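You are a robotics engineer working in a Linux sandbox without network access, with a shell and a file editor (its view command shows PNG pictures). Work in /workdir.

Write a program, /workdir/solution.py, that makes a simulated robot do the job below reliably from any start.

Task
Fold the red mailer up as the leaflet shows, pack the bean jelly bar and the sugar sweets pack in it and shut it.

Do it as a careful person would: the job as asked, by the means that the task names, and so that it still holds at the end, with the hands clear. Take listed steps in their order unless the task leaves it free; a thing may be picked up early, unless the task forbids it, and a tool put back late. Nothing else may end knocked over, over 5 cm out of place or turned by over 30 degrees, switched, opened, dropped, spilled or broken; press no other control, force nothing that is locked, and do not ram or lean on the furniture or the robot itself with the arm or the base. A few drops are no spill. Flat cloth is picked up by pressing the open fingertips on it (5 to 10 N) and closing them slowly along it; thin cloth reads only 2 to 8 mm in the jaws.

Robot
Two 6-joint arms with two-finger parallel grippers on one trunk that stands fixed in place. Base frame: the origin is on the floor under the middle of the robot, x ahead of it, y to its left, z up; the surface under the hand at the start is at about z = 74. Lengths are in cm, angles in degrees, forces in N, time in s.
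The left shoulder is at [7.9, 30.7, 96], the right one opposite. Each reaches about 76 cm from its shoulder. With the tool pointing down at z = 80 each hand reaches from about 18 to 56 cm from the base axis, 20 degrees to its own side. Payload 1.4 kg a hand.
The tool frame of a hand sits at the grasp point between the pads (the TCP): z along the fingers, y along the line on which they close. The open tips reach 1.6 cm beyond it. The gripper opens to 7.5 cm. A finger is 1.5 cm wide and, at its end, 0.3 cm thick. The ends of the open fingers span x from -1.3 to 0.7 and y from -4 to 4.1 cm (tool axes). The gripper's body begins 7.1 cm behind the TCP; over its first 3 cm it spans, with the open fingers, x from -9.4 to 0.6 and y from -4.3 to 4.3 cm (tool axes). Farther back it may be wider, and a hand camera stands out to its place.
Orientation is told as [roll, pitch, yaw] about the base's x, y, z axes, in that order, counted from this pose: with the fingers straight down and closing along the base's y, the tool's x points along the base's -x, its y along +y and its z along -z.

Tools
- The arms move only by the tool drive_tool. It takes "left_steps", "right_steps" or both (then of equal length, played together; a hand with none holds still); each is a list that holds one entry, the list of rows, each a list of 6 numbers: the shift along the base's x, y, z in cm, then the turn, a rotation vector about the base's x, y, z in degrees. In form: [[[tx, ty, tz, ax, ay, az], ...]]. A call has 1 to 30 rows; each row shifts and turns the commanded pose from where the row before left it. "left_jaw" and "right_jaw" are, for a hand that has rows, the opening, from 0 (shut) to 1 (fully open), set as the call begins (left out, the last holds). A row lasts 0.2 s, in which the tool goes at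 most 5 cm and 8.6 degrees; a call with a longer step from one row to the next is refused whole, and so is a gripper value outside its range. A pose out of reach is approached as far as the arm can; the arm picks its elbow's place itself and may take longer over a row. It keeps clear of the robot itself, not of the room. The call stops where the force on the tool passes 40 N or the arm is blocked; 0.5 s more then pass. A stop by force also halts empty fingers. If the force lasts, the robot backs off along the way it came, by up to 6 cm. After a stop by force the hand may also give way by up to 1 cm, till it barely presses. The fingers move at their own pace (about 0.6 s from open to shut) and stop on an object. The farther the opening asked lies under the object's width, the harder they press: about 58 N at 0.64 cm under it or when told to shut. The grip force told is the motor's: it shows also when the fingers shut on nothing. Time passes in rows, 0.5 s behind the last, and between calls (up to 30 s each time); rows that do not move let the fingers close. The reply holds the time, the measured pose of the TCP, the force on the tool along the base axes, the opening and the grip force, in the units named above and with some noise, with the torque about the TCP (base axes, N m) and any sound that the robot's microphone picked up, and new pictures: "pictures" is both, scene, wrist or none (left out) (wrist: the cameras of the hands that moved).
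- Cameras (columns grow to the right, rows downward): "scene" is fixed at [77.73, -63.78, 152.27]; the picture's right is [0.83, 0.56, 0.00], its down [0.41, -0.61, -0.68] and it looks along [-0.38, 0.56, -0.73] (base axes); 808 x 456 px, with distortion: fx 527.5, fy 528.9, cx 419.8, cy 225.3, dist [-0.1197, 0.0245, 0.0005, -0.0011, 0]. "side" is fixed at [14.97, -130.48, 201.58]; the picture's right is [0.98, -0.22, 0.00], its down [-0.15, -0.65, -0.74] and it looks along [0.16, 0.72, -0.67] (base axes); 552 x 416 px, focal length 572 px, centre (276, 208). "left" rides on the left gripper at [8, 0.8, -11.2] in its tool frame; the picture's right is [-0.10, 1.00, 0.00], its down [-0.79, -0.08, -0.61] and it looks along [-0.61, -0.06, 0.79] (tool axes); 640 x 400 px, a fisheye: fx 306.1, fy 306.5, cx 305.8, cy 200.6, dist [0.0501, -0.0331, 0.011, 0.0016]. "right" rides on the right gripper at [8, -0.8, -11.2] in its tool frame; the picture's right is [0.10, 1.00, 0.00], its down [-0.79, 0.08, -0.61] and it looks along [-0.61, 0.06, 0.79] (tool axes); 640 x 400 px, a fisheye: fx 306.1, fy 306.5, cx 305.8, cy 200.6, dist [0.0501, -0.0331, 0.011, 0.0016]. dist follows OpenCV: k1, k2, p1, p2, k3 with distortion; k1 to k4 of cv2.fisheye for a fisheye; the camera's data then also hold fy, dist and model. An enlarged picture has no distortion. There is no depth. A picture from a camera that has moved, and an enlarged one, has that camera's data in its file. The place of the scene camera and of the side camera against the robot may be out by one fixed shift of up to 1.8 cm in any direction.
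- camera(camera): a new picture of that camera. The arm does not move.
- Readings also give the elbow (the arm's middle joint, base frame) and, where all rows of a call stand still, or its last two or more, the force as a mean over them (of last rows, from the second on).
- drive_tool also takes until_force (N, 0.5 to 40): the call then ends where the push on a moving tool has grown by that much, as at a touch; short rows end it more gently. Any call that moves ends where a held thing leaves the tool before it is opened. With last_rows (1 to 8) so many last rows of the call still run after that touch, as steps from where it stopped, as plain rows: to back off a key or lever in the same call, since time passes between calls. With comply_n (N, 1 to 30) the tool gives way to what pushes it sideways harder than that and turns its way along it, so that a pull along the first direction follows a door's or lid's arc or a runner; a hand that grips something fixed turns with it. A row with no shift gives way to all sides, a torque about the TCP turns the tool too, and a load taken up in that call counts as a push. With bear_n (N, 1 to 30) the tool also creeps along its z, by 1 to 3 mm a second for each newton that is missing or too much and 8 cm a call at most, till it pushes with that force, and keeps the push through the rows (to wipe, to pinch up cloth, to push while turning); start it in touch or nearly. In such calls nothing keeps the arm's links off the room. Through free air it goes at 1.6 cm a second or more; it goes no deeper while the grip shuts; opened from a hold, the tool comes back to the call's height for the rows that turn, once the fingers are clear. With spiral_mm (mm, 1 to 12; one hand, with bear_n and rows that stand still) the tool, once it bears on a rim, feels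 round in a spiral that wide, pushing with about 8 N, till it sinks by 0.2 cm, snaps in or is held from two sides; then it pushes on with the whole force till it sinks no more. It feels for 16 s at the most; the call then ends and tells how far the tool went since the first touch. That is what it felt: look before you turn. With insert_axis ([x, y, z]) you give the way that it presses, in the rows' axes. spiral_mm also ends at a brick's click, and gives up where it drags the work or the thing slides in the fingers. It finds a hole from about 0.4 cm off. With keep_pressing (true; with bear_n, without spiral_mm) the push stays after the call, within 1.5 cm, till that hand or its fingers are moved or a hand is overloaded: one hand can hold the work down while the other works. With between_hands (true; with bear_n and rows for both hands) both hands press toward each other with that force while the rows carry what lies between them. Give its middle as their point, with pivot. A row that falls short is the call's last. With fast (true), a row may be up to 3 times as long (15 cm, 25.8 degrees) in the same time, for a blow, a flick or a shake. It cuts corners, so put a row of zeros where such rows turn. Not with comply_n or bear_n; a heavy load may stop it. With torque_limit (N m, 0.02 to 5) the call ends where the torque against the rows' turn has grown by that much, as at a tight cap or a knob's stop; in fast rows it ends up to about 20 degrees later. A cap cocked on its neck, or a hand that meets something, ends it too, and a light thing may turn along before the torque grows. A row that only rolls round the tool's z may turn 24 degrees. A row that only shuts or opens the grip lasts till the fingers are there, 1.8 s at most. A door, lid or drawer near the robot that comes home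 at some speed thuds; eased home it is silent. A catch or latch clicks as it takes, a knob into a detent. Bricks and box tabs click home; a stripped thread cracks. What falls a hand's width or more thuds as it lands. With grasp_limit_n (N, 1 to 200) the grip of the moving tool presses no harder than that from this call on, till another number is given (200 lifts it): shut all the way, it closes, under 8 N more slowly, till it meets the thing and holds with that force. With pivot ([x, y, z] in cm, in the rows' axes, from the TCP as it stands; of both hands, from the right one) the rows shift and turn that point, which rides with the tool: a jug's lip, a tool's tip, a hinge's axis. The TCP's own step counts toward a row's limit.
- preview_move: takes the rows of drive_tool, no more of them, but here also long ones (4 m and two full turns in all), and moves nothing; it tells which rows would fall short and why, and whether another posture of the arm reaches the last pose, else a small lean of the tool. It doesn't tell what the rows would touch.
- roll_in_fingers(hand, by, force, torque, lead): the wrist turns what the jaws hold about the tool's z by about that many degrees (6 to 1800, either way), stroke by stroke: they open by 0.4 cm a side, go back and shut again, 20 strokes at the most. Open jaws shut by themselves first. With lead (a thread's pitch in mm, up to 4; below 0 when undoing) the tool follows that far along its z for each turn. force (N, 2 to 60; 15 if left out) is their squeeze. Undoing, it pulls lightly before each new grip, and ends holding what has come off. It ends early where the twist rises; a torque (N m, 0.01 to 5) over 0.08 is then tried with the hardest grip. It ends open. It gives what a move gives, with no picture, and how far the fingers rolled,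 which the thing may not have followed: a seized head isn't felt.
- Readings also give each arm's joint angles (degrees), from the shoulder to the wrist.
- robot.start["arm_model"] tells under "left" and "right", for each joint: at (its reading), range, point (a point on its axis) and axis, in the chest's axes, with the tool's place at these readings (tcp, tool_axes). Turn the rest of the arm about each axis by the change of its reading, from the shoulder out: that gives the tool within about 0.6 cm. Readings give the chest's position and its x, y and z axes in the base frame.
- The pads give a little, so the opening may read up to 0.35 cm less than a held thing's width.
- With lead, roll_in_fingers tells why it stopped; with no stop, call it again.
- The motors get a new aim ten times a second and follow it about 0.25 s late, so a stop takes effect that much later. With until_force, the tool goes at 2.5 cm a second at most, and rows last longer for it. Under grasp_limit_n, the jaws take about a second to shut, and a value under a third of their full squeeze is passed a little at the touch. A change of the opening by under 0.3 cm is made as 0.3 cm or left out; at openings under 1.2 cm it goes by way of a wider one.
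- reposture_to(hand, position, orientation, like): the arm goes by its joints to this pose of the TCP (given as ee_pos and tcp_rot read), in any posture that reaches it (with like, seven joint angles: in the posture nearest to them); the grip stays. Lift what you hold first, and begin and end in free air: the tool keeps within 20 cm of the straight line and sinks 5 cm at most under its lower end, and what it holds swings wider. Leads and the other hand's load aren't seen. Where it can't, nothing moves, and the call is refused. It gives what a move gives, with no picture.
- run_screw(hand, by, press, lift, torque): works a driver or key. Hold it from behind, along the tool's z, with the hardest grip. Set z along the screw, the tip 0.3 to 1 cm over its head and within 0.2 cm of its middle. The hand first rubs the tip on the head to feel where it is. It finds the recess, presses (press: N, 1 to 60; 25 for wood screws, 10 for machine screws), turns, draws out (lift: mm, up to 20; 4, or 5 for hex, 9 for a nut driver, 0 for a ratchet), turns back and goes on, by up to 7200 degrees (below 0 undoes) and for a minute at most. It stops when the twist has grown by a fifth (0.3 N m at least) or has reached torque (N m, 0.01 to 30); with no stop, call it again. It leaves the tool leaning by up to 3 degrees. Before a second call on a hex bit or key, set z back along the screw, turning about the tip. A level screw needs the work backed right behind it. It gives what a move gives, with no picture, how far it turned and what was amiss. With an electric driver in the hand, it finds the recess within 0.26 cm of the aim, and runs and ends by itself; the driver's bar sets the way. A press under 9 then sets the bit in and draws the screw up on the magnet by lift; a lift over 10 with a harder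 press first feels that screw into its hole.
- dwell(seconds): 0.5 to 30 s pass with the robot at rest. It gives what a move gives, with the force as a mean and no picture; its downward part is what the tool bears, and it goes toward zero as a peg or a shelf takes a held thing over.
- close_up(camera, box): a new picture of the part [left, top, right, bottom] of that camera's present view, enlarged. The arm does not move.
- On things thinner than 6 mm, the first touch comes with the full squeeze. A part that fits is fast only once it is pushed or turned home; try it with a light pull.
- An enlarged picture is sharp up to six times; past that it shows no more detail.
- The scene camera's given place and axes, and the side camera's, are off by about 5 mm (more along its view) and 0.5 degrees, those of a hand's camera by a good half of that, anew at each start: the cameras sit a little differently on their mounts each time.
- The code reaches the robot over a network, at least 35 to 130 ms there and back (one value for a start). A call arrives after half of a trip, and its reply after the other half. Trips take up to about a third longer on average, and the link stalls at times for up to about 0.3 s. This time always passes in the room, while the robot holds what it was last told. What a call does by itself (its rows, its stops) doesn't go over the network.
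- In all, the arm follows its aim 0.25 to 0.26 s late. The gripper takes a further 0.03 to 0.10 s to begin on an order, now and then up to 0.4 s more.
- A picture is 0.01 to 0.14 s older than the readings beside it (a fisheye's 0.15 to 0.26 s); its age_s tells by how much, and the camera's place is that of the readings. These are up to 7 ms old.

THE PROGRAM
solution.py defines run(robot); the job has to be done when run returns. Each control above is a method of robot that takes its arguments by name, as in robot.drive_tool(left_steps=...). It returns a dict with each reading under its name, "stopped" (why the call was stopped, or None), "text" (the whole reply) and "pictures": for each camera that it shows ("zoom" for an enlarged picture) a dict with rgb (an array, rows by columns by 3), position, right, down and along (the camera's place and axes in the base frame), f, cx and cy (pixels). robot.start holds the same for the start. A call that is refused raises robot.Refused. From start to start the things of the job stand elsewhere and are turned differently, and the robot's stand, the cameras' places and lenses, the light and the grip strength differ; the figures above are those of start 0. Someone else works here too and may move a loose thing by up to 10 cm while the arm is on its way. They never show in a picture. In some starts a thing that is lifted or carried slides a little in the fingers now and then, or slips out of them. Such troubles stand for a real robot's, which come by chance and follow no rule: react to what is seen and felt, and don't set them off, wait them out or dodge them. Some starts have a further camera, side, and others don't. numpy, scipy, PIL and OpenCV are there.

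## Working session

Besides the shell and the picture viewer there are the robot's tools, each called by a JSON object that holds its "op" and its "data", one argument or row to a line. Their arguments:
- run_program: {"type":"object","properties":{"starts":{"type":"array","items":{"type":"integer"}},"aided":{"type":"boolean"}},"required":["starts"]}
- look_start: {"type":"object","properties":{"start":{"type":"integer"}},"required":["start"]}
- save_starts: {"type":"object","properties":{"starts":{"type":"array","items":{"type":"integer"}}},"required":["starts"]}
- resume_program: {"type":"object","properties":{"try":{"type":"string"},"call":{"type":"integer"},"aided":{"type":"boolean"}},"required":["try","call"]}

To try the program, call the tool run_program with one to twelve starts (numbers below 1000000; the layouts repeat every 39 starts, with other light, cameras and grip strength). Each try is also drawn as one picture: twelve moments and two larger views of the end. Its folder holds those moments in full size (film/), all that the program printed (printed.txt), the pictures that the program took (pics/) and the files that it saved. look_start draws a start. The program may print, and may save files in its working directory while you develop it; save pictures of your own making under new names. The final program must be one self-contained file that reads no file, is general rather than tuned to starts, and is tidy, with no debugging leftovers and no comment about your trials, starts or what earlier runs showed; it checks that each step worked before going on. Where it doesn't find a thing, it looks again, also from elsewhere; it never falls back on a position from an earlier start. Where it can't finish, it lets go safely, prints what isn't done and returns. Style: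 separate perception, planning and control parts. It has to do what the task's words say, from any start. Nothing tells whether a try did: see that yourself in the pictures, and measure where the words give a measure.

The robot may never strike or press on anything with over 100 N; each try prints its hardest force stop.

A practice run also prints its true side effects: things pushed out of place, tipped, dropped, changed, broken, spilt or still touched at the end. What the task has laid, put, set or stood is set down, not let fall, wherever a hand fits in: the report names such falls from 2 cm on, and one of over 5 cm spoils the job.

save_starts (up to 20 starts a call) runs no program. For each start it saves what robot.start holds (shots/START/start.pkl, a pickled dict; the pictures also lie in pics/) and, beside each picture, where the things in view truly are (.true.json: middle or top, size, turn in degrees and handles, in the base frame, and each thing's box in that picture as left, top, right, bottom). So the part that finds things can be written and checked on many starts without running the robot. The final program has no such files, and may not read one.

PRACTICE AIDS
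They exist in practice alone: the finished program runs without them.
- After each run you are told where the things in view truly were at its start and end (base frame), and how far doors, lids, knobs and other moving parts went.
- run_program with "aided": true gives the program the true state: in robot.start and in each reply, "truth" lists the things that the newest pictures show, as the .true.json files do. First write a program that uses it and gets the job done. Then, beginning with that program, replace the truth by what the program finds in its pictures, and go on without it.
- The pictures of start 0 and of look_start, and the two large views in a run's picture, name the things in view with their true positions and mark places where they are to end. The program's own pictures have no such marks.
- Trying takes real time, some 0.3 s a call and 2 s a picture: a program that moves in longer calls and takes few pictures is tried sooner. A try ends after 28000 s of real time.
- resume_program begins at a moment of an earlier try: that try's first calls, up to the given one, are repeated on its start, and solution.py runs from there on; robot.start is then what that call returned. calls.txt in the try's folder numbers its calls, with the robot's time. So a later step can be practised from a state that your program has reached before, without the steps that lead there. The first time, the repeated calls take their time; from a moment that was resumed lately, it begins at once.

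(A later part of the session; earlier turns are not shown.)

```bash
cd /workdir; cat dev/f_plan.py
```

```text
# ----------------------------------------------------------------------------
# Planning: goals and routes. They are written for the right hand in the
# mailer's frame and mirrored for the left one. Moments are in N cm.
# ----------------------------------------------------------------------------
WANTED_ROOM = 2.5
OPENING = 7.5
GRASP = vec(0.0, 0.0, 0.0)
BALL, BALL_RADIUS = vec(0.0, 0.0, 1.15), 0.45
NOTHING = (0.0, 0.0, 0.0)
FRONTWARD = (0.0, -1.0, 0.0)
CREASE_SET = (0.0, 20.0, 34.0, 100.0, 170.0), (0.0, 5.0, 14.0, 54.0, 90.0)
YIELD = {"front": 44.0, "back": 44.0, "lid": 40.0, "tuck": 38.0, "side": 22.0, "wing": 13.0, "ear": 12.0}
OTHER = {"left": "right", "right": "left"}
TAG = {"left": "L", "right": "R"}

TURNING_SPOT, PIVOT, TURNING_ROOM = vec(36.5, 0.0, TABLE + CARD), vec(0.0, 5.7, CARD), 63.5
BLANK_POSE = on_table(39.0, -7.0, 54.0)
LOWERING_POSE = on_table(34.0, -9.0, 35.0)
BENDING_POSE = on_table(36.0, 0.0, -55.0)
TRAY_POSE = on_table(40.0, 0.0, 0.0)
SHUTTING_POSE = on_table(39.0, -2.0, 30.0)


class Goal:
    """A true pose of the tool, and the force and moment that a point of the tool is to give there."""

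    def __init__(self, pose, force=NOTHING, point=TIP, moment=NOTHING):
        self.pose, self.point = pose, point
        self.force, self.moment = np.asarray(force, float), np.asarray(moment, float)

    def shifted(self, shift):
        return Goal(frame(None, shift) @ self.pose, point=self.point)

    def raised(self, height):
        return self.shifted(height * EZ)

    def drawn_back(self, distance):
        return self.shifted(-distance * self.pose[:3, 2])

    def giving(self, force=NOTHING, moment=NOTHING, point=None):
        return Goal(self.pose, force, self.point if point is None else point, moment)

    def from_behind(self, distance):
        return [self.drawn_back(distance), self]


class Stage:
    """The frame of the mailer or of one of its panels, with x towards one hand's own side."""

    def __init__(self, pose, side):
        self.sign = -MIRROR[side]
        self.axes, self.origin = pose[:3, :3] * [self.sign, 1.0, 1.0], pose[:3, 3]

    def goal(self, place, along, camera, point=TIP, force=NOTHING):
        """The goal that brings a point of the tool to a place, with its fingers and its camera in given directions."""
        R = tool_axes(self.axes @ along, self.axes @ camera)
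        point = point * [1.0, self.sign, 1.0]
        return Goal(frame(R, self.origin + self.axes @ place - R @ point), self.axes @ force, point)


def hovering(side, place, yaw, lean=0.0, towards=0.0):
    """The left hand at a place, turned, and with its fingers leaning towards a heading; mirrored for the right."""
    m = MIRROR[side]
    R = rotvec(lean * vec(sind(m * towards), -cosd(m * towards), 0.0)) @ rotvec(m * yaw * EZ) @ TOOL_DOWN
    return Goal(frame(R, vec(*place) * (1.0, m, 1.0)))


def parked(side):
    return hovering(side, (30.0, 32.0, 97.0), -50.0, 22.0, -60.0)


def tuning_views(side):
    return [hovering(side, *view) for view in (
        ((28, 14, 90), -30), ((35, 8, 87), -100, 20, -90), ((42, 10, 88), -75, 35, -10),
        ((38, 2, 86), 20, 30, -60), ((30, 5, 85), 30, 10, 60), ((30, 20, 86), -40, 25, -120))]


def lookouts(side):
    return [hovering(side, *view) for view in (
        ((46, 36, 100), 10, 25, 10), ((48, 22, 102), -10, 30, 0), ((33, 44, 98), 20), ((38, 16, 104), -20))]


class Room:
    """What one arm has to keep clear of: the table, the mailer, other things, the trunk and the other arm."""

    def __init__(self, estimate, side, gap, other, obstacles):
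        self.side, self.gap, self.other, self.obstacles = side, gap, other, obstacles
        self.estimate, self.frames = estimate, estimate.frames()

    def at(self, tool):
        balls = robot_balls(self.side, tool, self.gap)
        return min(card_gap(balls, self.frames, PANELS), trunk_gap(balls), ball_gap(balls, self.other) / 2,
                   np.min(balls[:, 2] - balls[:, 3]) - TABLE, self.estimate.joints_for(self.side, tool)[1] / 2 + 1.0,
                   *(box_gap(balls, low, high) for low, high in self.obstacles))

    def shortfall(self, poses, worst):
        """By how much a way along joint paths comes nearer to things than is wanted, or than its ends are."""
        q = [backward(self.side, pose)[0] for pose in poses]
        path = [forward(self.side, a + (b - a) * s)[0] for a, b in zip(q, q[1:])
                for s in np.linspace(0, 1, 3 + int(np.abs(b - a).max() / 5))]
        ends = [(self.at(pose), pose[:3, 3]) for pose in (poses[0], poses[-1])]
        short = 0.0
        for tool in path:
            wanted = min(WANTED_ROOM, *(room + 0.25 * np.linalg.norm(tool[:3, 3] - p) for room, p in ends))
            short = max(short, wanted - self.at(tool))
            if short >= worst:
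                break
        return short

    def way(self, start, goal):
        random = np.random.default_rng(0)
        best, least = [], self.shortfall([start, goal.pose], np.inf)
        for attempt in range(150):
            if least < 0.2 + 0.005 * attempt:
                break
            shares = [random.uniform(0.2, 0.8)] if attempt % 3 == 0 else random.uniform((0, 0.6), (0.4, 1))
            vias = []
            for share in shares:
                via = blend(blend(start, goal.pose, share), parked(self.side).pose, random.uniform(0, 1) ** 2)
                shift = random.normal((0.0, MIRROR[self.side], 1.5), 1.0) * (1.5 + attempt / 40)
                vias.append(frame(None, shift) @ via)
            short = self.shortfall([start, *vias, goal.pose], least)
            if short < least:
                best, least = vias, short
        return [Goal(via) for via in best] + [goal]


def slack_of(estimate, side, goals):
    """The degrees that the joints have to spare at some goals; less where the hand comes near the trunk."""
    return min(min(estimate.joints_for(side, goal.pose)[1], 4.0 * trunk_gap(robot_balls(side, goal.pose, OPENING)))
               for goal in goals)


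def pose_error(pose, target):
    """How far, and by how many degrees, a pose on the table is off a target."""
    return np.linalg.norm(pose[:2, 3] - target[:2, 3]), abs(wrap(heading(pose[:3, 0]) - heading(target[:3, 0])))


# -- the things to pack
def nearer_hand(pose):
    return "left" if pose[1, 3] > 0.0 else "right"


def in_the_way(item, pose, blank):
    """Whether an item lies where the blank is going to be drawn, turned and folded."""
    points = item.outline(pose)
    if np.min(np.hypot(points[:, 0] - 38.5, points[:, 1])) < 32.0:
        return True
    centres = drag_centres(blank)
    return any(np.min(beyond_panel(name, apply(inverse(blank), points - centre + centres[0]))) < 2.0
               for centre in centres for name in NAMES)


def spot_aside(item, side, blank):
    """A place for an item, lengthwise before a shoulder and clear of the blank."""
    spots = [flat_pose(x, y * MIRROR[side], TABLE, 180.0 * (side == "right"))
             for y in (39.0, 43.0, 47.0) for x in (44.0, 49.0, 39.0)]
    return next((spot for spot in spots if not in_the_way(item, spot, blank)), spots[-2])


def item_grip(pose, side, lean):
    return Stage(pose, side).goal((0.0, 0.0, 0.45), (-lean, 0.0, -1.0), EX)


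def best_grip(estimate, side, pose, most):
    """The item's pose, or its pose turned end for end, and the lean at which it is reached best; None if too far."""
    grips = [(turned, lean) for turned in (pose, nudged(pose, 0.0, 0.0, 180.0)) for lean in np.arange(0.0, most, 0.15)]
    slacks = [slack_of(estimate, side, item_grip(turned, side, lean).from_behind(5.0)) for turned, lean in grips]
    best = max(range(len(grips)), key=lambda k: min(slacks[k], 12.0) - grips[k][1])
    return grips[best] if slacks[best] > 5.0 else None


def rake_route(estimate, side, item, pose):
    """The open fingertips set down behind an item that is too far to grip, and draw it nearer."""
    centre, across = pose[:3, 3], pose[:3, 1]
    inward = across * np.sign(across @ (ARM_ROOT[side] - centre))
    routes = []
    for lean in (0.3, 0.5, 0.7, 0.9, 1.1):
        R = tool_axes(-lean * inward - EZ, inward)
        behind = centre - inward * (item.size[1] / 2 + 1.3 + 1.6 * lean) + 0.7 * EZ
        goal = Goal(frame(R, behind - R @ TIP))
        routes.append([goal.shifted(4.0 * EZ + 2.0 * inward), goal.raised(2.0), goal,
                       goal.shifted(10.0 * inward).giving(1.5 * inward), goal.shifted(9.0 * inward),
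                       goal.shifted(9.0 * inward + 5.0 * EZ)])
    return max(routes, key=lambda route: min(slack_of(estimate, side, route), 8.0))


def bed_in_tray(pose, item):
    """Where an item is laid. The bar goes under the upright lid, so its hand leans forward."""
    y, tilt = (3.8, 24.0) if item is BAR else (-2.4, -1.0)
    return pose @ frame(None, (0.0, y, CARD)) @ turn_about(vec(0.0, -item.size[1] / 2, 0.0), EX * tilt)


def packing_route(pose, side, item, lean):
    """Low beside the tray, up, over its side wall, and down to just above the item's bed."""
    goal, stage = item_grip(bed_in_tray(pose, item), side, lean), Stage(pose, side)
    shifts = (22.0, -4.0, 1.5), (21.0, -4.0, 7.8), (0.0, -4.0, 7.8), (0.0, -2.8 * (item is BAR), 7.2), (0.0, 0.0, 0.6)
    return [goal.shifted(stage.axes @ shift) for shift in shifts]


# -- the flat blank
def drag_centres(pose):
    """The way of the blank's pivot to the turning spot; it first comes nearer, away from what stands behind it."""
    start = apply(pose, PIVOT)
    nearer = start - EX * np.clip(apply(pose, OUTLINE)[:, 0].max() - TURNING_ROOM, 0.0, 20.0)
    return [*np.linspace(start, nearer, 3, endpoint=False), *np.linspace(nearer, TURNING_SPOT, 6)]


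def drag_stroke(pose):
    """Places of the blank's pivot and turns about it for the next stroke towards its working pose."""
    start, end = apply(pose, PIVOT), apply(BLANK_POSE, PIVOT)
    turn = wrap(heading(BLANK_POSE[:3, 0]) - heading(pose[:3, 0]))
    turn += np.clip(turn, -5.0, 5.0)
    shares = np.linspace(0.0, 1.0, 9)
    if abs(turn) > 25.0 and np.linalg.norm(start - TURNING_SPOT) > 3.0:
        return drag_centres(pose), 0.0 * shares
    if abs(turn) > 62.0:
        return list(np.linspace(start, TURNING_SPOT, 9)), np.sign(turn) * 60.0 * (shares - 0.5)
    return [start + (end - start) * max(2.0 * s - 1.0, 0.0) for s in shares], turn * (shares - 0.5)


def lined_up(pose):
    """Whether the blank lies at its working pose, where its side flap will rise clear of the robot's beam."""
    shift, turn = pose_error(pose, BLANK_POSE)
    corner = apply(panel_frames(pose, {"floor": 28.0})["innerL"], (-INNER_END, -6.05, 0.0))
    return shift < 2.5 and turn < 6.0 and corner[0] > BEAM[1][0] + 0.8


def drag_route(estimate, side, centres, turns):
    """Shut fingertips press on the blank, as far from its pivot as there is card, and take it along."""
    arms = [MIRROR[side] * (rotvec(EZ * turn) @ EY) for turn in turns]
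    radii = np.arange(19.0, 5.0, -1.0)
    flat = apply(inverse(estimate.pose), centres[0] + np.outer(radii, arms[0]))
    radius = radii[np.argmax(np.min([beyond_panel(name, flat) for name in NAMES], axis=0) < -1.3)]
    spots = [centre + radius * arm for centre, arm in zip(centres, arms)]
    pulls = [3.2 * unit(b - a) for a, b in zip(spots, spots[1:])]
    routes = []
    for lean in (0.3, 0.5, 0.7):
        goals = [Stage(flat_pose(*spot, -90.0), side).goal(NOTHING, (-lean, lean - 0.2, -1.0), (0.8, -0.6, 0.0))
                 for spot in spots]
        routes.append([goals[0], goals[0].giving(-5.0 * EZ)]
                      + [goal.giving(pull - 5.0 * EZ) for goal, pull in zip(goals, pulls[:1] + pulls)])
    return max(routes, key=lambda route: min(slack_of(estimate, side, route), 10.0))


# -- creases
def set_after(angle):
    """The angle that a crease springs back to from a bend."""
    return float(np.interp(angle, *CREASE_SET))


def strain(angle, rest):
    """The share of its yield moment that a crease gives at an angle."""
    bend = max(float(np.interp(rest, *CREASE_SET[::-1])), rest + 20.0)
    return float(np.clip((angle - rest) / (bend - rest), 0.0, 1.0))


def named(side, name):
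    """The true name of a panel that the right hand's plans name so."""
    return name[:-1] + {"L": "R", "R": "L"}[name[-1]] if side == "left" and name[-1] in "LR" else name


def own_frames(side, angles, **changes):
    """The panels in the mailer's frame as the right hand's plans see them."""
    return panel_frames(np.eye(4), {**{named(side, name): angle for name, angle in angles.items()}, **changes})


class Flap:
    """A flap that is taken up by its free edge with the outer pad of the open hand."""

    def __init__(self, stage, hinge, outward, length, strength, camera, gap):
        self.stage, self.hinge, self.outward, self.camera = stage, vec(*hinge), outward, camera
        self.length, self.load, self.gap = length, strength / length, gap

    def goal(self, angle, lean, depth=0.0, inward=0.0, upward=0.0, short=0.0):
        """The tip on the edge, or on the face at a depth from the edge."""
        along = -sind(lean) * self.outward - cosd(lean) * EZ
        place = self.hinge + (self.length - depth) * (cosd(angle) * self.outward + sind(angle) * EZ)
        pad = TIP + EY * self.gap / 2 * np.sign(np.cross(along, self.camera) @ self.outward)
        return self.stage.goal(place + short * self.outward, along, self.camera, pad,
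                               upward * EZ - inward * self.outward)

    def pushed(self, angle, lean, depth, across, along):
        """A goal with forces across the flap and along it towards its crease."""
        return self.goal(angle, lean, depth, along * cosd(angle) + across * sind(angle),
                         across * cosd(angle) - along * sind(angle))

    def catch(self, squeeze, lean):
        """Press on the table and slide against the flat edge."""
        return [self.goal(0, lean, 0, 0, -6, 1.2), self.goal(0, lean, 0, 2, -6), self.goal(0, lean, 0, squeeze + 1, -5)]

    def lift(self, squeeze, lean, top):
        """Take the edge up by friction, pushing along the card all the way."""
        return [self.pushed(a, lean, 0, 0.3 + self.load * strain(a, 0.0), squeeze * np.interp(a, (30, 60), (1.0, 0.5)))
                for a in np.linspace(0.0, top, 8)]

    def wedge(self):
        """The hand leans far out and brings its tip in under the raised edge, just above the table."""
        return [self.goal(0.0, 45.0, depth).raised(z) for depth, z in ((-2.0, 4.0), (-2.0, 0.65), (3.0, 0.65))]

    def leaned_on(self, angle, load=1.0):
        """The tip on the flap's face; past upright it pushes so that the card does not slide on the table."""
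        along = 2.5 * min(1.0, np.tan(np.radians(165.0 - max(angle, 120.0)))) * np.interp(angle, (90.0, 120.0), (0.0, 1.0))
        depth = np.interp(angle, (90.0, 140.0), (3.0, 2.2))
        return self.pushed(angle, np.interp(angle, (90.0, 120.0), (45.0, 42.0)), depth, 2.6 * load, along * load)


class Push:
    """The shut fingertips take a flap round its crease, pressing on a spot of its outer face."""

    def __init__(self, hinge, spot, strength, keys, touched=None):
        """Keys are rows of (angle, lean in x, lean in y, bearing of the hand's camera)."""
        self.hinge, self.spot, self.keys, self.touched = hinge, vec(*spot, 0.0), np.array(keys), touched or hinge
        panel = PANELS[hinge]
        self.force = strength / np.linalg.norm(np.cross(self.spot - panel.point, panel.axis))

    def goal(self, pose, side, angles, angle, load=0.0):
        flap = own_frames(side, angles, **{self.hinge: angle})[self.touched]
        x, y, bearing = (np.interp(angle, self.keys[:, 0], self.keys[:, k]) for k in (1, 2, 3))
        along = vec(x, y, -1.0)
        overhang = np.tan(np.arcsin(np.clip(-unit(along) @ flap[:3, 2], 0.0, 0.7)))
        place = apply(flap, self.spot - (BALL_RADIUS + 2.3 * overhang) * EZ)
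        return Stage(pose, side).goal(place, along, (sind(bearing), -cosd(bearing), 0.0), BALL,
                                      load * self.force * flap[:3, 2])


# -- holds that keep the mailer in place
def hold_on_back_wall(pose, side):
    return Stage(pose, side).goal((4.0, 12.0, CARD), (-0.8, -0.68, -1.0), (1.0, -0.14, 0.0))


def hold_on_floor(pose, side):
    return Stage(pose, side).goal((4.15, -0.8, CARD), (-0.15, 0.42, -1.0), (-0.36, -0.93, 0.0))


def hold_behind(pose, side):
    """The fingertips on the table as a stop behind the back wall."""
    return Stage(pose, side).goal((3.0, HALF_DEPTH + 0.8, 0.0), (-0.8, -0.35, -1.0), EX)


# -- front wall, back wall and ears
EAR_PUSH = {
    "front": Push("front_earR", (14.9, -9.8), YIELD["ear"],
                  [(-15, -0.1, 0.35, -62), (70, -0.7, 0.31, -48), (156, -1.04, -0.05, -55)]),
    "back": Push("back_earR", (14.9, 9.8), YIELD["ear"],
                 [(-15, -0.9, -0.07, -33), (70, -1.0, 0.1, -62), (156, -1.0, 0.65, -80)])}
WALL_PUSH = {
    "front": Push("front", (9.0, -11.6), 16.0, [(40, -0.5, 0.35, 90), (100, -0.5, 0.2, 90)]),
    "back": Push("back", (12.7, 16.6), 14.0, [(48, -1.5, 0.25, -75), (75, -0.9, 0.05, -45)], "wingR")}
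FLOOR_PUSH = Push("floor", (7.5, 1.1), YIELD["back"], [(125, -0.6, 0.5, 140)])


def floor_flap(pose, side, front=0.0):
    """The floor and the front wall as one flap."""
    length = np.hypot(2 * HALF_DEPTH + WALL * cosd(front), WALL * sind(front))
    return Flap(Stage(pose, side), (2.6, HALF_DEPTH, 0.0), -EY, length, YIELD["back"], -EX, OPENING)


def on_floor_face(pose, side, angles, floor, load):
    """The shut fingertips press the leaning floor down near its crease, so steeply that the card does not slide."""
    goal, way = FLOOR_PUSH.goal(pose, side, angles, floor, 1.0), pose[:3, :3] @ vec(0.0, sind(15.0), -cosd(15.0))
    return goal.giving(load * way * (goal.force @ goal.force) / (way @ goal.force))


def front_grip(pose, side, floor, front, load=0.0):
    """The grip on the front wall. Under load it bears the back crease on the table while the front one bends."""
    wall = panel_frames(pose, {"floor": floor, "front": front})["front"]
    goal = Stage(wall, side).goal((3.2, -10.9, CARD / 2), EY, EX, GRASP)
    foot = apply(inverse(goal.pose) @ pose, PANELS["back"].point)
    return goal.giving(-load * YIELD["front"] / (2 * HALF_DEPTH * cosd(min(floor, 60.0))) * EZ, point=foot)


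def within_reach(floor, front):
    """Angles that put the grip on the front wall at the same place, with the hand no steeper than the arm allows."""
    excess = max(floor + front - 80.0, 0.0) * (floor > 20.0)
    return floor + 0.32 * excess, front - 1.32 * excess


def lowering_route(pose, side, floor, front):
    """The raised floor is brought down by its front wall, which stays upright, so that the lid comes up."""
    lifted, lowered = frame(None, 0.4 * EZ) @ pose, frame(None, 0.4 * EZ) @ LOWERING_POSE
    route = [front_grip(blend(lifted, lowered, s), side, *within_reach(floor + (52.0 - floor) * s, front))
             for s in (0.0, 0.25, 0.5, 0.75, 1.0)]
    return route + [front_grip(LOWERING_POSE, side, 52.0 * (1.0 - s), max(10.0 + 80.0 * s, front), 1.0)
                    for s in (0.1, 0.25, 0.5, 0.75, 1.0)]


def sliding_route(start, end, side, front, load):
    return [front_grip(blend(start, end, s), side, 0.0, front, load) for s in (0.25, 0.5, 0.75, 1.0)]


# -- side walls
def side_flap(pose, side):
    return Flap(Stage(pose, side), (HALF_WIDTH, -1.0, 0.0), EX, INNER_END - HALF_WIDTH, YIELD["side"], FRONTWARD, 3.6)


def curling_route(pose, side):
    """From the lifted edge the pad bends the inner wall up a little more, then lets it down."""
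    pad = TIP - EY * side_flap(pose, side).gap / 2
    return [Stage(pose, side).goal((x, -1.0, z), (-sind(lean), 0.0, -cosd(lean)), FRONTWARD, pad, force)
            for x, z, lean, force in ((22.0, 5.2, 18.0, (-5.5, 0.0, -2.5)), (20.8, 5.8, 24.0, (-4.5, 0.0, -3.0)),
                                      (23.0, 4.5, 30.0, NOTHING), (25.3, 2.5, 35.0, NOTHING))]


def under_side(pose, side, x, z, force=NOTHING):
    """The outer fingertip at a place under the side flap, the hand leaning far out."""
    return Stage(pose, side).goal((x, -1.0, z), (-1.15, 0.15, -1.0), FRONTWARD, TIP - EY * OPENING / 2, force)


def raise_side(pose, side, outer, rim, load):
    flap = panel_frames(np.eye(4), {"outerR": outer, "rimR": rim + 8.0 * load})
    x, _, z = apply(flap["innerR"], (INNER_X + 1.4, 0.0, 0.0))
    return under_side(pose, side, x, z, 2.8 * load * flap["outerR"][:3, 2])


def roll_over(pose, side, outer, rim, inner, reach, lean, force=NOTHING, gap=OPENING):
    """The inner fingertip turns the inner wall over while the other finger comes to back the outer wall."""
    frames = panel_frames(np.eye(4), {"outerR": outer, "rimR": rim, "innerR": inner})
    spot = apply(frames["innerR"], (INNER_X + reach, -1.0, 0.0))
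    thickness = np.interp(outer + rim + inner, (150.0, 200.0), (0.3, 0.0))
    corner = 0.5 * np.interp(outer + rim + inner, (100.0, 150.0, 210.0, 260.0), (0.0, 1.0, 1.0, 0.0))
    point = TIP + vec(corner, gap / 2 + thickness, 0.0)
    return Stage(pose, side).goal(spot, (-sind(lean), 0.55, -cosd(lean)), FRONTWARD, point, force)


def rolling_routes(pose, side, outer, rim, inner):
    """The goals that push a raised side upright, and the goals, with their gaps, that bend it over the ears."""
    if rim + inner > 85.0:
        return ([behind_side(pose, side, a, 55.0, OPENING, push)
                 for a, push in ((outer - 12.0, 0.0), (max(outer, 70.0), 2.5), (89.0, 4.5))],
                [(behind_side(pose, side, 90.0, lean, gap, 4.5), gap) for lean, gap in ((35.0, 5.2), (12.0, 3.6))])
    up = [roll_over(pose, side, a, rim + b, inner + b / 3, 4.3, lean, (-push, 0.0, 0.0)) for a, b, lean, push in (
        (outer - 7.0, 0, 45, 0.0), (max(outer, 60.0), 4, 45, 1.0), (75, 6, 45, 1.2), (85, 8, 40, 1.2))]
    return up, [(roll_over(pose, side, a, max(b, rim + 8.0), max(c, inner + 3.0), reach, lean, (-x, 0.0, -z), gap), gap)
                for a, b, c, reach, lean, x, z, gap in (
                    (87, 0, 0, 3.5, 30, 2.0, 0.8, OPENING), (90, 45, 11, 3.4, 15, 2.8, 3.2, OPENING),
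                    (90, 68, 13, 3.2, 5, 2.0, 4.3, OPENING), (90, 85, 15, 3.0, 0, 1.2, 5.0, 5.7),
                    (90, 90, 28, 2.8, 0, 0.7, 5.5, 3.8))]


def behind_side(pose, side, outer, lean, gap, push):
    """The outer fingertip on the outer wall of a side that is doubled already, with the inner one above it."""
    wall = panel_frames(np.eye(4), {"outerR": outer})["outerR"]
    return Stage(pose, side).goal(apply(wall, (HALF_WIDTH + 4.3, -0.6, 0.0)), (-sind(lean), 0.55, -cosd(lean)),
                                  FRONTWARD, TIP - EY * gap / 2, push * wall[:3, 2])


def straddle(pose, side, z, gap=0.9, down=0.0):
    """The fingers on both sides of a side wall, the outer one along its face, with their tips at a height."""
    place = (HALF_WIDTH + CARD / 2 - gap / 2, -0.8, z)
    return Stage(pose, side).goal(place, (0.0, 0.45, -1.0), FRONTWARD, TIP + 0.5 * EX, -down * EZ)


# -- the lid
WING_PUSH = Push("wingR", (13.7, 19.6), YIELD["wing"],
                 [(-15, -2.0, -0.05, -47), (80, -1.5, 0.3, -27), (168, -0.3, 1.67, -41)])
TUCK_PUSH = Push("tuck", (1.0, TUCK_Y + 3.5), YIELD["tuck"], [(30, -0.25, 0.4, 35), (108, -0.37, 1.2, 70)])
PINCH = 4.7


def tuck_grip(pose, side, angles, load=0.0, **changes):
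    """The grip on the tuck flap. Under load it bends the flap's crease and bears down through the lid."""
    tuck = panel_frames(pose, {**angles, **changes})["tuck"]
    goal = Stage(tuck, side).goal((3.0, TUCK_END - 2.0, CARD / 2), (-0.95, -1.0, 0.0), EX, GRASP)
    crease = apply(inverse(goal.pose) @ tuck, (0.0, TUCK_Y, CARD / 2))
    return goal.giving(pose[:3, :3] @ vec(0.0, 1.2, -4.0) * load, 30.0 * load * pose[:3, 0], crease)


def tuck_force(flap, tuck, reach, tuck_moment, lid_moment):
    """The force on a spot of the tuck flap that loads its crease and the lid's as told."""
    across, lid = tuck_moment / reach, TUCK_Y - LID_Y
    along = (lid_moment - across * (reach + lid * cosd(tuck))) / (lid * sind(tuck))
    return across * flap[:3, 2] + along * flap[:3, 1]


def on_tuck_face(pose, side, angles, lid, tuck, lid_load):
    """The shut fingertips on the tuck flap draw the lid down."""
    flap = panel_frames(pose, {**angles, "lid": lid, "tuck": tuck})["tuck"]
    force = tuck_force(flap, tuck, 3.5, YIELD["tuck"] * strain(tuck, angles["tuck"]), lid_load * YIELD["lid"])
    return TUCK_PUSH.goal(pose, side, {**angles, "lid": lid}, tuck).giving(force)


def on_tuck_edge(pose, side, angles, lid, tuck, load):
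    """The flank of the shut fingers on the tuck flap's edge bends it and leaves the lid as it is."""
    flap = own_frames(side, angles, lid=lid, tuck=tuck)["tuck"]
    return Stage(pose, side).goal(apply(flap, (-2.0, TUCK_END, 0.0)), (-0.25, -0.05, -1.0), EX, vec(0.0, -0.55, 0.1),
                                  tuck_force(flap, tuck, TUCK_END - TUCK_Y, 26.0 * load, 0.0))


def pinch_tuck(pose, side, angles, lid, tuck, load):
    """The lower fingertip holds the tuck flap in, with the upper one over the lid."""
    flap, lean = own_frames(side, angles, lid=lid, tuck=tuck)["tuck"], max(lid, 56.0) - 31.0
    force = tuck_force(flap, tuck, 4.0, 26.0 * load, max(lid - angles["lid"], 0.0))
    return Stage(pose, side).goal(apply(flap, (-2.0, TUCK_Y + 4.0, 0.0)), (-0.08, sind(lean), -cosd(lean)), EX,
                                  TIP + EY * PINCH / 2, force)


def on_lid(pose, side, angles, lid, y, down):
    """The upper fingertip presses the lid home while the lower one swings out over the front wall."""
    lean = np.interp(lid, (70.0, 80.0, 90.0), (39.0, 16.0, 4.0))
    return Stage(pose, side).goal(apply(own_frames(side, angles, lid=lid)["lid"], (-2.0, y, 0.0)),
                                  (-0.08, sind(lean), -cosd(lean)), EX, TIP - EY * PINCH / 2,
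                                  (0.0, 1.5 * (lid < 80), -down))
```

```bash
cd /workdir; sed -n 325,425p dev/i_job.py
```

```text
        side, hands = "right", self.hands
        self.grip_card(side, lambda: front_grip(self.pose, side, *within_reach(self.angle("floor"), self.angle("front"))))
        route, start = [], self.pose
        if self.angle("floor") > 20.0:
            route, start = lowering_route(self.pose, side, self.angle("floor"), self.angle("front")), LOWERING_POSE
        hands.move({side: route + sliding_route(start, BENDING_POSE, side, 90.0, 1.0)}, 1.3, hold=1)
        self.estimate.expect_at(BENDING_POSE, 1.5, 4.0)
        self.expect(side, 0.1, floor=0.0)
        self.expect(side, 8.0, front=87.0, back=75.0, lid=2.0)
        self.eyes.locked.add("floor")
        hands.move({side: [front_grip(BENDING_POSE, side, -1.0, a, 1.0) for a in (105.0, 120.0, 135.0, 150.0)]},
                   1.2, hold=3)
        hands.dwell(90)
        hands.move({side: [front_grip(BENDING_POSE, side, 0.0, a, strain(a, 88.0)) for a in (130.0, 110.0, 95.0)]}, 1.5)
        self.expect(side, 10.0, back=52.0)
        self.slide_home(side, BENDING_POSE, 88.0)

    def slide_home(self, side, start, front):
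        route = sliding_route(start, TRAY_POSE, side, front, 0.15) + [front_grip(TRAY_POSE, side, 0.0, front)]
        self.hands.move({side: route}, 1.5, hold=2)
        self.estimate.expect_at(TRAY_POSE, 1.0, 3.0)
        self.leave(side, 3.0)
        self.eyes.look(*SIDES)

    def recentre(self):
        """Take the mailer back to its place by its front wall, if it has wandered."""
        shift, turn = pose_error(self.pose, TRAY_POSE)
        if shift > 3.5 or turn > 8.0:
            self.free_hands()
            side = "left" if self.pose[1, 3] > 4.0 else "right"
            self.grip_card(side, lambda: front_grip(self.pose, side, 0.0, self.angle("front")))
            self.slide_home(side, self.pose, self.angle("front"))

    def fold_walls(self):
        self.persist("bend the back crease", self.raise_floor, lambda: self.angle("floor") > 62.0, 5)
        self.persist("bend the front crease", self.raise_front,
                     lambda: self.angle("floor") < 5.0 and self.angle("front") > 65.0 and self.angle("back") > 35.0)

    # -- ears
    def hold_floor(self, side):
        self.recentre()
        self.press(side, hold_on_floor)

    def straighten(self, side, wall):
        """Push a wall upright, till its ears stand on the floor; it then all but stays."""
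        short, top = {"front": (12.0, 94.0), "back": (5.0, 95.0)}[wall]

        def goal(angle, load=0.0):
            return WALL_PUSH[wall].goal(self.pose, side, self.estimate.angles, angle, load)

        self.come_to(side, 0.0, lambda: goal(self.angle(wall) - short).from_behind(5.0))
        route = map(goal, np.linspace(self.angle(wall), top, 4), (0.2, 0.6, 1.0, 1.3))
        self.hands.move({side: list(route)}, 1.0, hold=4)
        self.hands.move({side: [goal(85.0), *goal(72.0).from_behind(5.0)[::-1]]}, 1.5)
        self.expect(side, 3.0, **{wall: 87.0})

    def fold_ear(self, side, wall):
        self.hold_floor(OTHER[side])
        if wall == "back" and self.angle("back") < 68.0:
            self.straighten(side, "back")
        self.expect(side, 7.0, **{wall: self.angle(wall) - 5.0})
        self.fold(side, EAR_PUSH[wall], 148.0, 6.0, 18.0, 15)

    def fold_ears(self):
        for side in SIDES:
            for wall in ("front", "back"):
                self.persist(f"fold the {side} {wall} ear in", lambda _: self.fold_ear(side, wall),
                             lambda: self.angle(wall + "_earR", side) > 60.0)

    # -- side walls
    def edge_height(self, side):
        return apply(own_frames(side, self.estimate.angles)["innerR"], (INNER_END, 0.0, 0.0))[2]

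    def lift_side(self, side, count):
        """Curl the side flap's edge up, get a finger under it and bend its outer wall up."""
        hands = self.hands
        self.hold_floor(OTHER[side])
        if self.edge_height(side) < 0.95:
            squeeze = 7.0 + 0.7 * count
            self.come_to(side, side_flap(self.pose, side).gap,
                         lambda: [side_flap(self.pose, side).catch(squeeze, 13.0)[0].raised(z) for z in (9.0, 0.7)])
            flap = side_flap(self.pose, side)
            catch, curl = flap.catch(squeeze, 13.0), curling_route(self.pose, side)
            for route, step in ((catch[:1], 0.5), (catch[1:], 0.5), (flap.lift(squeeze, 13.0, 22.0), 0.6),
                                (curl[:2], 0.6), (curl[2:], 1.0)):
                hands.move({side: route}, step, hold=1)
            self.expect(side, 7.0, rimR=13.0)
            hands.move({side: under_side(self.pose, side, 26.0, 2.0)}, 1.5, {side: OPENING})
        self.come_to(side, OPENING, lambda: [under_side(self.pose, side, x, z) for x, z in ((26.0, 2.0), (25.3, 0.7))])
        if self.edge_height(side) < 0.95:
            return
        pose = self.pose
        hands.move({side: [under_side(pose, side, 23.5, 0.7), under_side(pose, side, 19.2, 0.7, (-2.0, 0.0, 0.0))]},
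                   0.8, hold=1)
        rim = self.angle("rimR", side)
        up = [raise_side(pose, side, a, rim, 1.0) for a in (10.0, 25.0, 40.0, 55.0, 70.0, 82.0, 92.0, 92.0)]
        hands.move({side: up[:4]}, 0.8)
        hands.push(side, up[4:], 3.0)
        hands.dwell(20)
        down = [raise_side(pose, side, a, rim, load) for a, load in ((75.0, 0.6), (55.0, 0.2), (35.0, 0.0))]
        hands.move({side: down + [down[-1].drawn_back(9.0)]}, 1.5, hold=1)
```

```bash
cd /workdir; cat dev/g_hands.py dev/h_eyes.py
```

```text
# ----------------------------------------------------------------------------
# Control: moves to true poses, with a lead for the force to push with and for the joints' friction
# ----------------------------------------------------------------------------
JOINT_FRICTION = vec(0.2, 0.65, 0.3, 0.35, 0.35, 0.3)
JOINT_LIMITS = JOINT_RANGE[:, 0] + (2, 2, FOREARM_BEND + 8, 3, 3, 2), JOINT_RANGE[:, 1] - (2, 2, 2, 3, 3, 2)
SAG = 0.7


class Mishap(Exception):
    """A move went wrong; its step may be tried again."""


class GiveUp(Exception):
    """A step cannot be done."""


def row_between(a, b):
    return np.r_[b[:3, 3] - a[:3, 3], turn_of(b[:3, :3] @ a[:3, :3].T)]


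class Hands:
    def __init__(self, robot, estimate):
        self.robot, self.estimate, self.reply = robot, estimate, robot.start
        self.sent, self.rest, self.lead, self.slip = {}, {}, {}, {}
        self.clicks, self.gripping = 0, set()
        for side in SIDES:
            self.anchor(side)

    def anchor(self, side, sag=0.0):
        self.sent[side] = frame(None, -sag * EZ) @ read_pose(self.reply, side)
        self.rest[side] = backward(side, self.sent[side])[0]
        self.lead[side], self.slip[side] = np.zeros(6), np.zeros(6)

    def trim(self, side):
        """In free air: book a hand's standing error, so that the following moves make up for it."""
        error = row_between(forward(side, np.clip(self.rest[side], *JOINT_LIMITS))[0], read_pose(self.reply, side))
        if np.linalg.norm(error[:3]) > 0.55 or np.linalg.norm(error[3:]) > 1.5:
            sent = self.sent[side]
            self.sent[side] = frame(rotvec(error[3:]) @ sent[:3, :3], sent[:3, 3] + error[:3])
            self.wait([side])

    def joints(self, side):
        return backward(side, read_pose(self.reply, side))[0]

    def pose(self, side):
        return self.estimate.tool(side, self.joints(side))

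    def aim(self, side):
        return self.estimate.tool(side, self.rest[side])

    def gap(self, side):
        return self.reply[side + "_finger_gap"]

    def balls(self, side):
        return robot_balls(side, self.pose(side), self.gap(side))

    def move(self, routes, step=1.0, jaws=None, by_joints=False, hold=0, **options):
        """Move each hand through its goals, all in step, by so many cm a row."""
        routes = {side: route if isinstance(route, list) else [route] for side, route in routes.items()}
        states = {side: [(self.rest[side], self.lead[side], self.slip[side])] for side in routes}
        for leg in zip(*routes.values()):
            ways = {side: self.way(side, states[side][-1], goal, by_joints) for side, goal in zip(routes, leg)}
            count = max(self.rows_needed(side, way, step) for side, way in ways.items())
            for side, way in ways.items():
                for k in range(count):
                    q, lead = way((k + 1) / count)
                    before, _, slip = states[side][-1]
                    states[side].append((q, lead, np.clip(slip + 2.0 * (q - before), -JOINT_FRICTION, JOINT_FRICTION)))
        self.send({side: rows[1:] + rows[-1:] * hold for side, rows in states.items()}, jaws or {}, options)

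    def way(self, side, state, goal, by_joints):
        q0, lead0, _ = state
        q1 = self.estimate.joints_for(side, goal.pose)[0]
        lead1 = joint_lead(side, q1, goal.force, goal.point, goal.moment)
        start = self.estimate.tool(side, q0)

        def at(s):
            q = q0 + (q1 - q0) * s if by_joints else self.estimate.joints_for(side, blend(start, goal.pose, s))[0]
            return q, lead0 + (lead1 - lead0) * s
        return at

    @staticmethod
    def rows_needed(side, way, step):
        poses = [forward(side, sum(way(s)))[0] for s in np.linspace(0, 1, 7)]
        rows = np.array([row_between(a, b) for a, b in zip(poses, poses[1:])])
        turn = min(6.5, 4.0 * step)
        need = max(np.linalg.norm(rows[:, :3], axis=1).max() / step, np.linalg.norm(rows[:, 3:], axis=1).max() / turn)
        return max(1, int(np.ceil(6 * need - 0.01)))

    def send(self, states, jaws, options):
        poses = {side: [forward(side, np.clip(sum(state), *JOINT_LIMITS))[0] for state in rows]
                 for side, rows in states.items()}
        total = len(next(iter(states.values())))
        for begin in range(0, total, 30):
            end = min(begin + 30, total)
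            call = dict(options)
            for side in states:
                chain = [self.sent[side]] + poses[side][begin:end]
                call[side + "_steps"] = [[row_between(a, b).tolist() for a, b in zip(chain, chain[1:])]]
                if side in jaws:
                    call[side + "_jaw"] = float(np.clip(jaws[side] / OPENING, 0.0, 1.0))
                self.sent[side] = chain[-1]
                self.rest[side], self.lead[side], self.slip[side] = states[side][end - 1]
            self.reply = self.robot.drive_tool(**call)
            self.clicks += "click" in self.reply["text"]
            self.heed(set(states))

    def heed(self, moved):
        """Answer a stop or a shortfall of the last call. A card that slips off fingers that only guide it is no harm."""
        stopped = self.reply["stopped"]
        shortfalls = re.findall(r"short by ([\d.]+) cm and ([\d.]+) degrees", self.reply["text"])
        if stopped:
            harmless = "left the tool" in stopped and not moved & self.gripping
            for side in sorted(SIDES, key=moved.__contains__):
                self.take_up(side, harmless if side in moved else np.any(self.lead[side]))
            if not harmless:
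                raise Mishap(stopped)
        elif any(float(shift) > 1.0 or float(turn) > 5.0 for shift, turn in shortfalls):
            for side in moved:
                self.anchor(side, SAG)
            raise Mishap("out of reach")

    def take_up(self, side, going_on):
        """A stop takes aim and lead off both hands; give them back to a hand that is to go on."""
        rest, lead, slip = self.rest[side], self.lead[side], self.slip[side]
        self.anchor(side, SAG)
        if going_on:
            start = self.rest[side]
            shares = np.linspace(0.0, 1.0, 6 + int(np.abs(rest + lead - start).sum() / 4.0))[1:]
            self.send({side: [(start + (rest - start) * s, lead * s, slip * s) for s in shares]}, {}, {})

    def give(self, side, point):
        """How far a point of the tool moves for a newton of lead along each axis."""
        q = self.joints(side)
        here = apply(forward(side, q)[0], point)
        return np.column_stack([apply(forward(side, q + joint_lead(side, q, axis, point))[0], point) - here
                                for axis in np.eye(3)])

    def miss(self, side, goal):
        return apply(goal.pose, goal.point) - apply(self.pose(side), goal.point)

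    def behind(self, side, goal):
        """The newtons that a push lacks, told by how far its point trails the goal."""
        way = unit(goal.force)
        return float(way @ self.miss(side, goal) / (way @ self.give(side, goal.point) @ way))

    def push(self, side, route, spare):
        """Push through goals one at a time, mending the planned force by up to some newtons as the card answers."""
        extra = 0.0
        for goal in route:
            extra = float(np.clip(extra, -np.linalg.norm(goal.force), spare))
            self.move({side: goal.giving(goal.force + extra * unit(goal.force))})
            extra += 0.6 * self.behind(side, goal)

    def steer(self, side, route, spare):
        """Go through goals one at a time, mending the planned force in any direction to keep the point on them."""
        extra = np.zeros(3)
        for goal in route:
            extra = unit(extra) * min(np.linalg.norm(extra), spare)
            self.move({side: goal.giving(goal.force + extra)}, 0.8, hold=1)
            extra = extra + 0.6 * np.linalg.solve(self.give(side, goal.point), self.miss(side, goal))

    def travel(self, side, goal, gap=None, obstacles=()):
        """Go through free air to a goal, round whatever is in the way."""
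        gap = self.gap(side) if gap is None else gap
        room = Room(self.estimate, side, max(gap, self.gap(side)), self.balls(OTHER[side]), obstacles)
        self.move({side: room.way(self.aim(side), goal)}, 4.0, {side: gap}, by_joints=True, hold=2)
        self.trim(side)

    def carry(self, side, goal):
        """Go in a straight line, turning the way that the joints allow."""
        start, end = self.rest[side], self.estimate.joints_for(side, goal.pose)[0]
        route = [Goal(frame(self.estimate.tool(side, start + (end - start) * s)[:3, :3],
                            blend(self.aim(side), goal.pose, s)[:3, 3])) for s in (0.25, 0.5, 0.75)]
        self.move({side: route + [goal]}, 2.5, hold=1)

    def wait(self, sides, rows=2, jaws=None, **options):
        states = {side: [(self.rest[side], self.lead[side], self.slip[side])] * rows for side in sides}
        self.send(states, jaws or {}, options)

    def dwell(self, seconds):
        for begun in range(0, seconds, 30):
            self.reply = self.robot.dwell(seconds=min(30, seconds - begun))

    def grip(self, side, force, rows=3):
        self.wait([side], rows, {side: 0.0}, grasp_limit_n=force)
        self.gripping.add(side)

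    def open(self, side, gap):
        self.gripping.discard(side)
        self.wait([side], 3, {side: gap}, grasp_limit_n=200)

    def ease(self, side):
        """Take the lead off a hand and return where it stands."""
        here = Goal(self.pose(side))
        self.move({side: here})
        return here

    def settle(self, *sides, tries=2):
        """Take out what friction or a load has left of the way."""
        for _ in range(tries):
            off = [side for side in sides
                   if np.linalg.norm(apply(self.pose(side), TIP) - apply(self.aim(side), TIP)) > 0.15]
            if not off:
                return
            for side in off:
                self.slip[side] = self.slip[side] + np.clip(self.rest[side] - self.joints(side), -1.0, 1.0)
            self.wait(off)


# ----------------------------------------------------------------------------
# Looking: takes the pictures and keeps the estimate and the items' places up to date
# ----------------------------------------------------------------------------
class Eyes:
    def __init__(self, robot, hands, estimate):
        self.robot, self.hands, self.estimate = robot, hands, estimate
        self.fixed = {name: Picture(data) for name, data in robot.start["pictures"].items() if name not in SIDES}
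        self.places, self.locked = {}, {"floor"}

    def view(self, camera):
        return View(camera, self.robot.camera(camera=camera)["pictures"][camera], self.hands.reply)

    def enlarged(self, camera):
        """The part of a fixed camera's view that the mailer is in."""
        picture = self.fixed[camera]
        points = placed(self.estimate.frames(), RING_PANEL, RING_POINT)[0]
        pixels = picture.project(np.vstack([points + 6.0 * way for way in (EX, EY, EZ, -EX, -EY)]))
        size = vec(picture.width, picture.height)
        span = size * min(1.0, np.max(np.ptp(pixels, axis=0) / size))
        low = np.clip((pixels.min(0) + pixels.max(0) - span) / 2, 0.0, size - span)
        reply = self.robot.close_up(camera=camera, box=[int(value) for value in (*low, *(low + span))])
        return View(camera, reply["pictures"]["zoom"], self.hands.reply)

    def update(self, views, silhouettes, starts):
        """Fit the estimate from the best of some steps, or leave it as it is if the result does not match."""
        estimate = self.estimate
        before = estimate.pose, estimate.angles, estimate.tune, estimate.cov
        (step, _), start = max(((silhouettes.climb(start, estimate.doubts()), start) for start in starts),
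                               key=lambda climb: climb[0][1])
        estimate.pose, estimate.angles = estimate.moved(start)
        if estimate.fit(views, step - start) > 0.35 and Silhouettes(estimate, views).misfit() < 0.25:
            return True
        estimate.pose, estimate.angles, estimate.tune, estimate.cov = before
        return False

    def look(self, *sides, **rival):
        """See how the mailer stands. Rival angles are tried as well as the expected ones."""
        views = [self.enlarged(camera) for camera in self.fixed] + [self.view(side) for side in sides]
        loose = [name not in self.locked for name in NAMES] & (self.estimate.doubts()[3:] < 2.0)
        self.estimate.loosen(np.r_[0.6, 0.6, 2.0, 1.5 * loose])
        change = np.r_[0.0, 0.0, 0.0, [rival.get(name, angle) - angle for name, angle in self.estimate.angles.items()]]
        starts = [0.0 * change] + [change] * bool(rival)
        if not self.update(views, Silhouettes(self.estimate, views), starts):
            self.search(((12.0, 12.0), 45.0), ((20.0, 32.0), 180.0))

    def search(self, *ranges):
        """Seek the mailer with all cameras, within ever wider ranges of shift and turn."""
        views = [self.view(camera) for camera in (*self.fixed, *SIDES)]
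        self.estimate.expect_at(self.estimate.pose, 2.0, 8.0)
        silhouettes = Silhouettes(self.estimate, views)
        if not any(self.update(views, silhouettes, [silhouettes.search(*span)]) for span in ranges):
            raise Mishap("the mailer is not seen")

    def tune(self, side):
        """Learn an arm's errors from its camera's view of the resting blank."""
        self.estimate.fit([self.view(side)], 0.0 * GRAIN, 9)

    def find(self, item, cameras, centre=(48.0, 0.0), reach=54.0, like_enough=0.66):
        """The item's pose as the first of some cameras that sees it tells, or None."""
        for camera in cameras:
            likeness, pose = find_item(item, self.estimate, self.view(camera), centre, reach)
            if likeness > like_enough:
                self.places[item] = pose
                return pose
        return None
```

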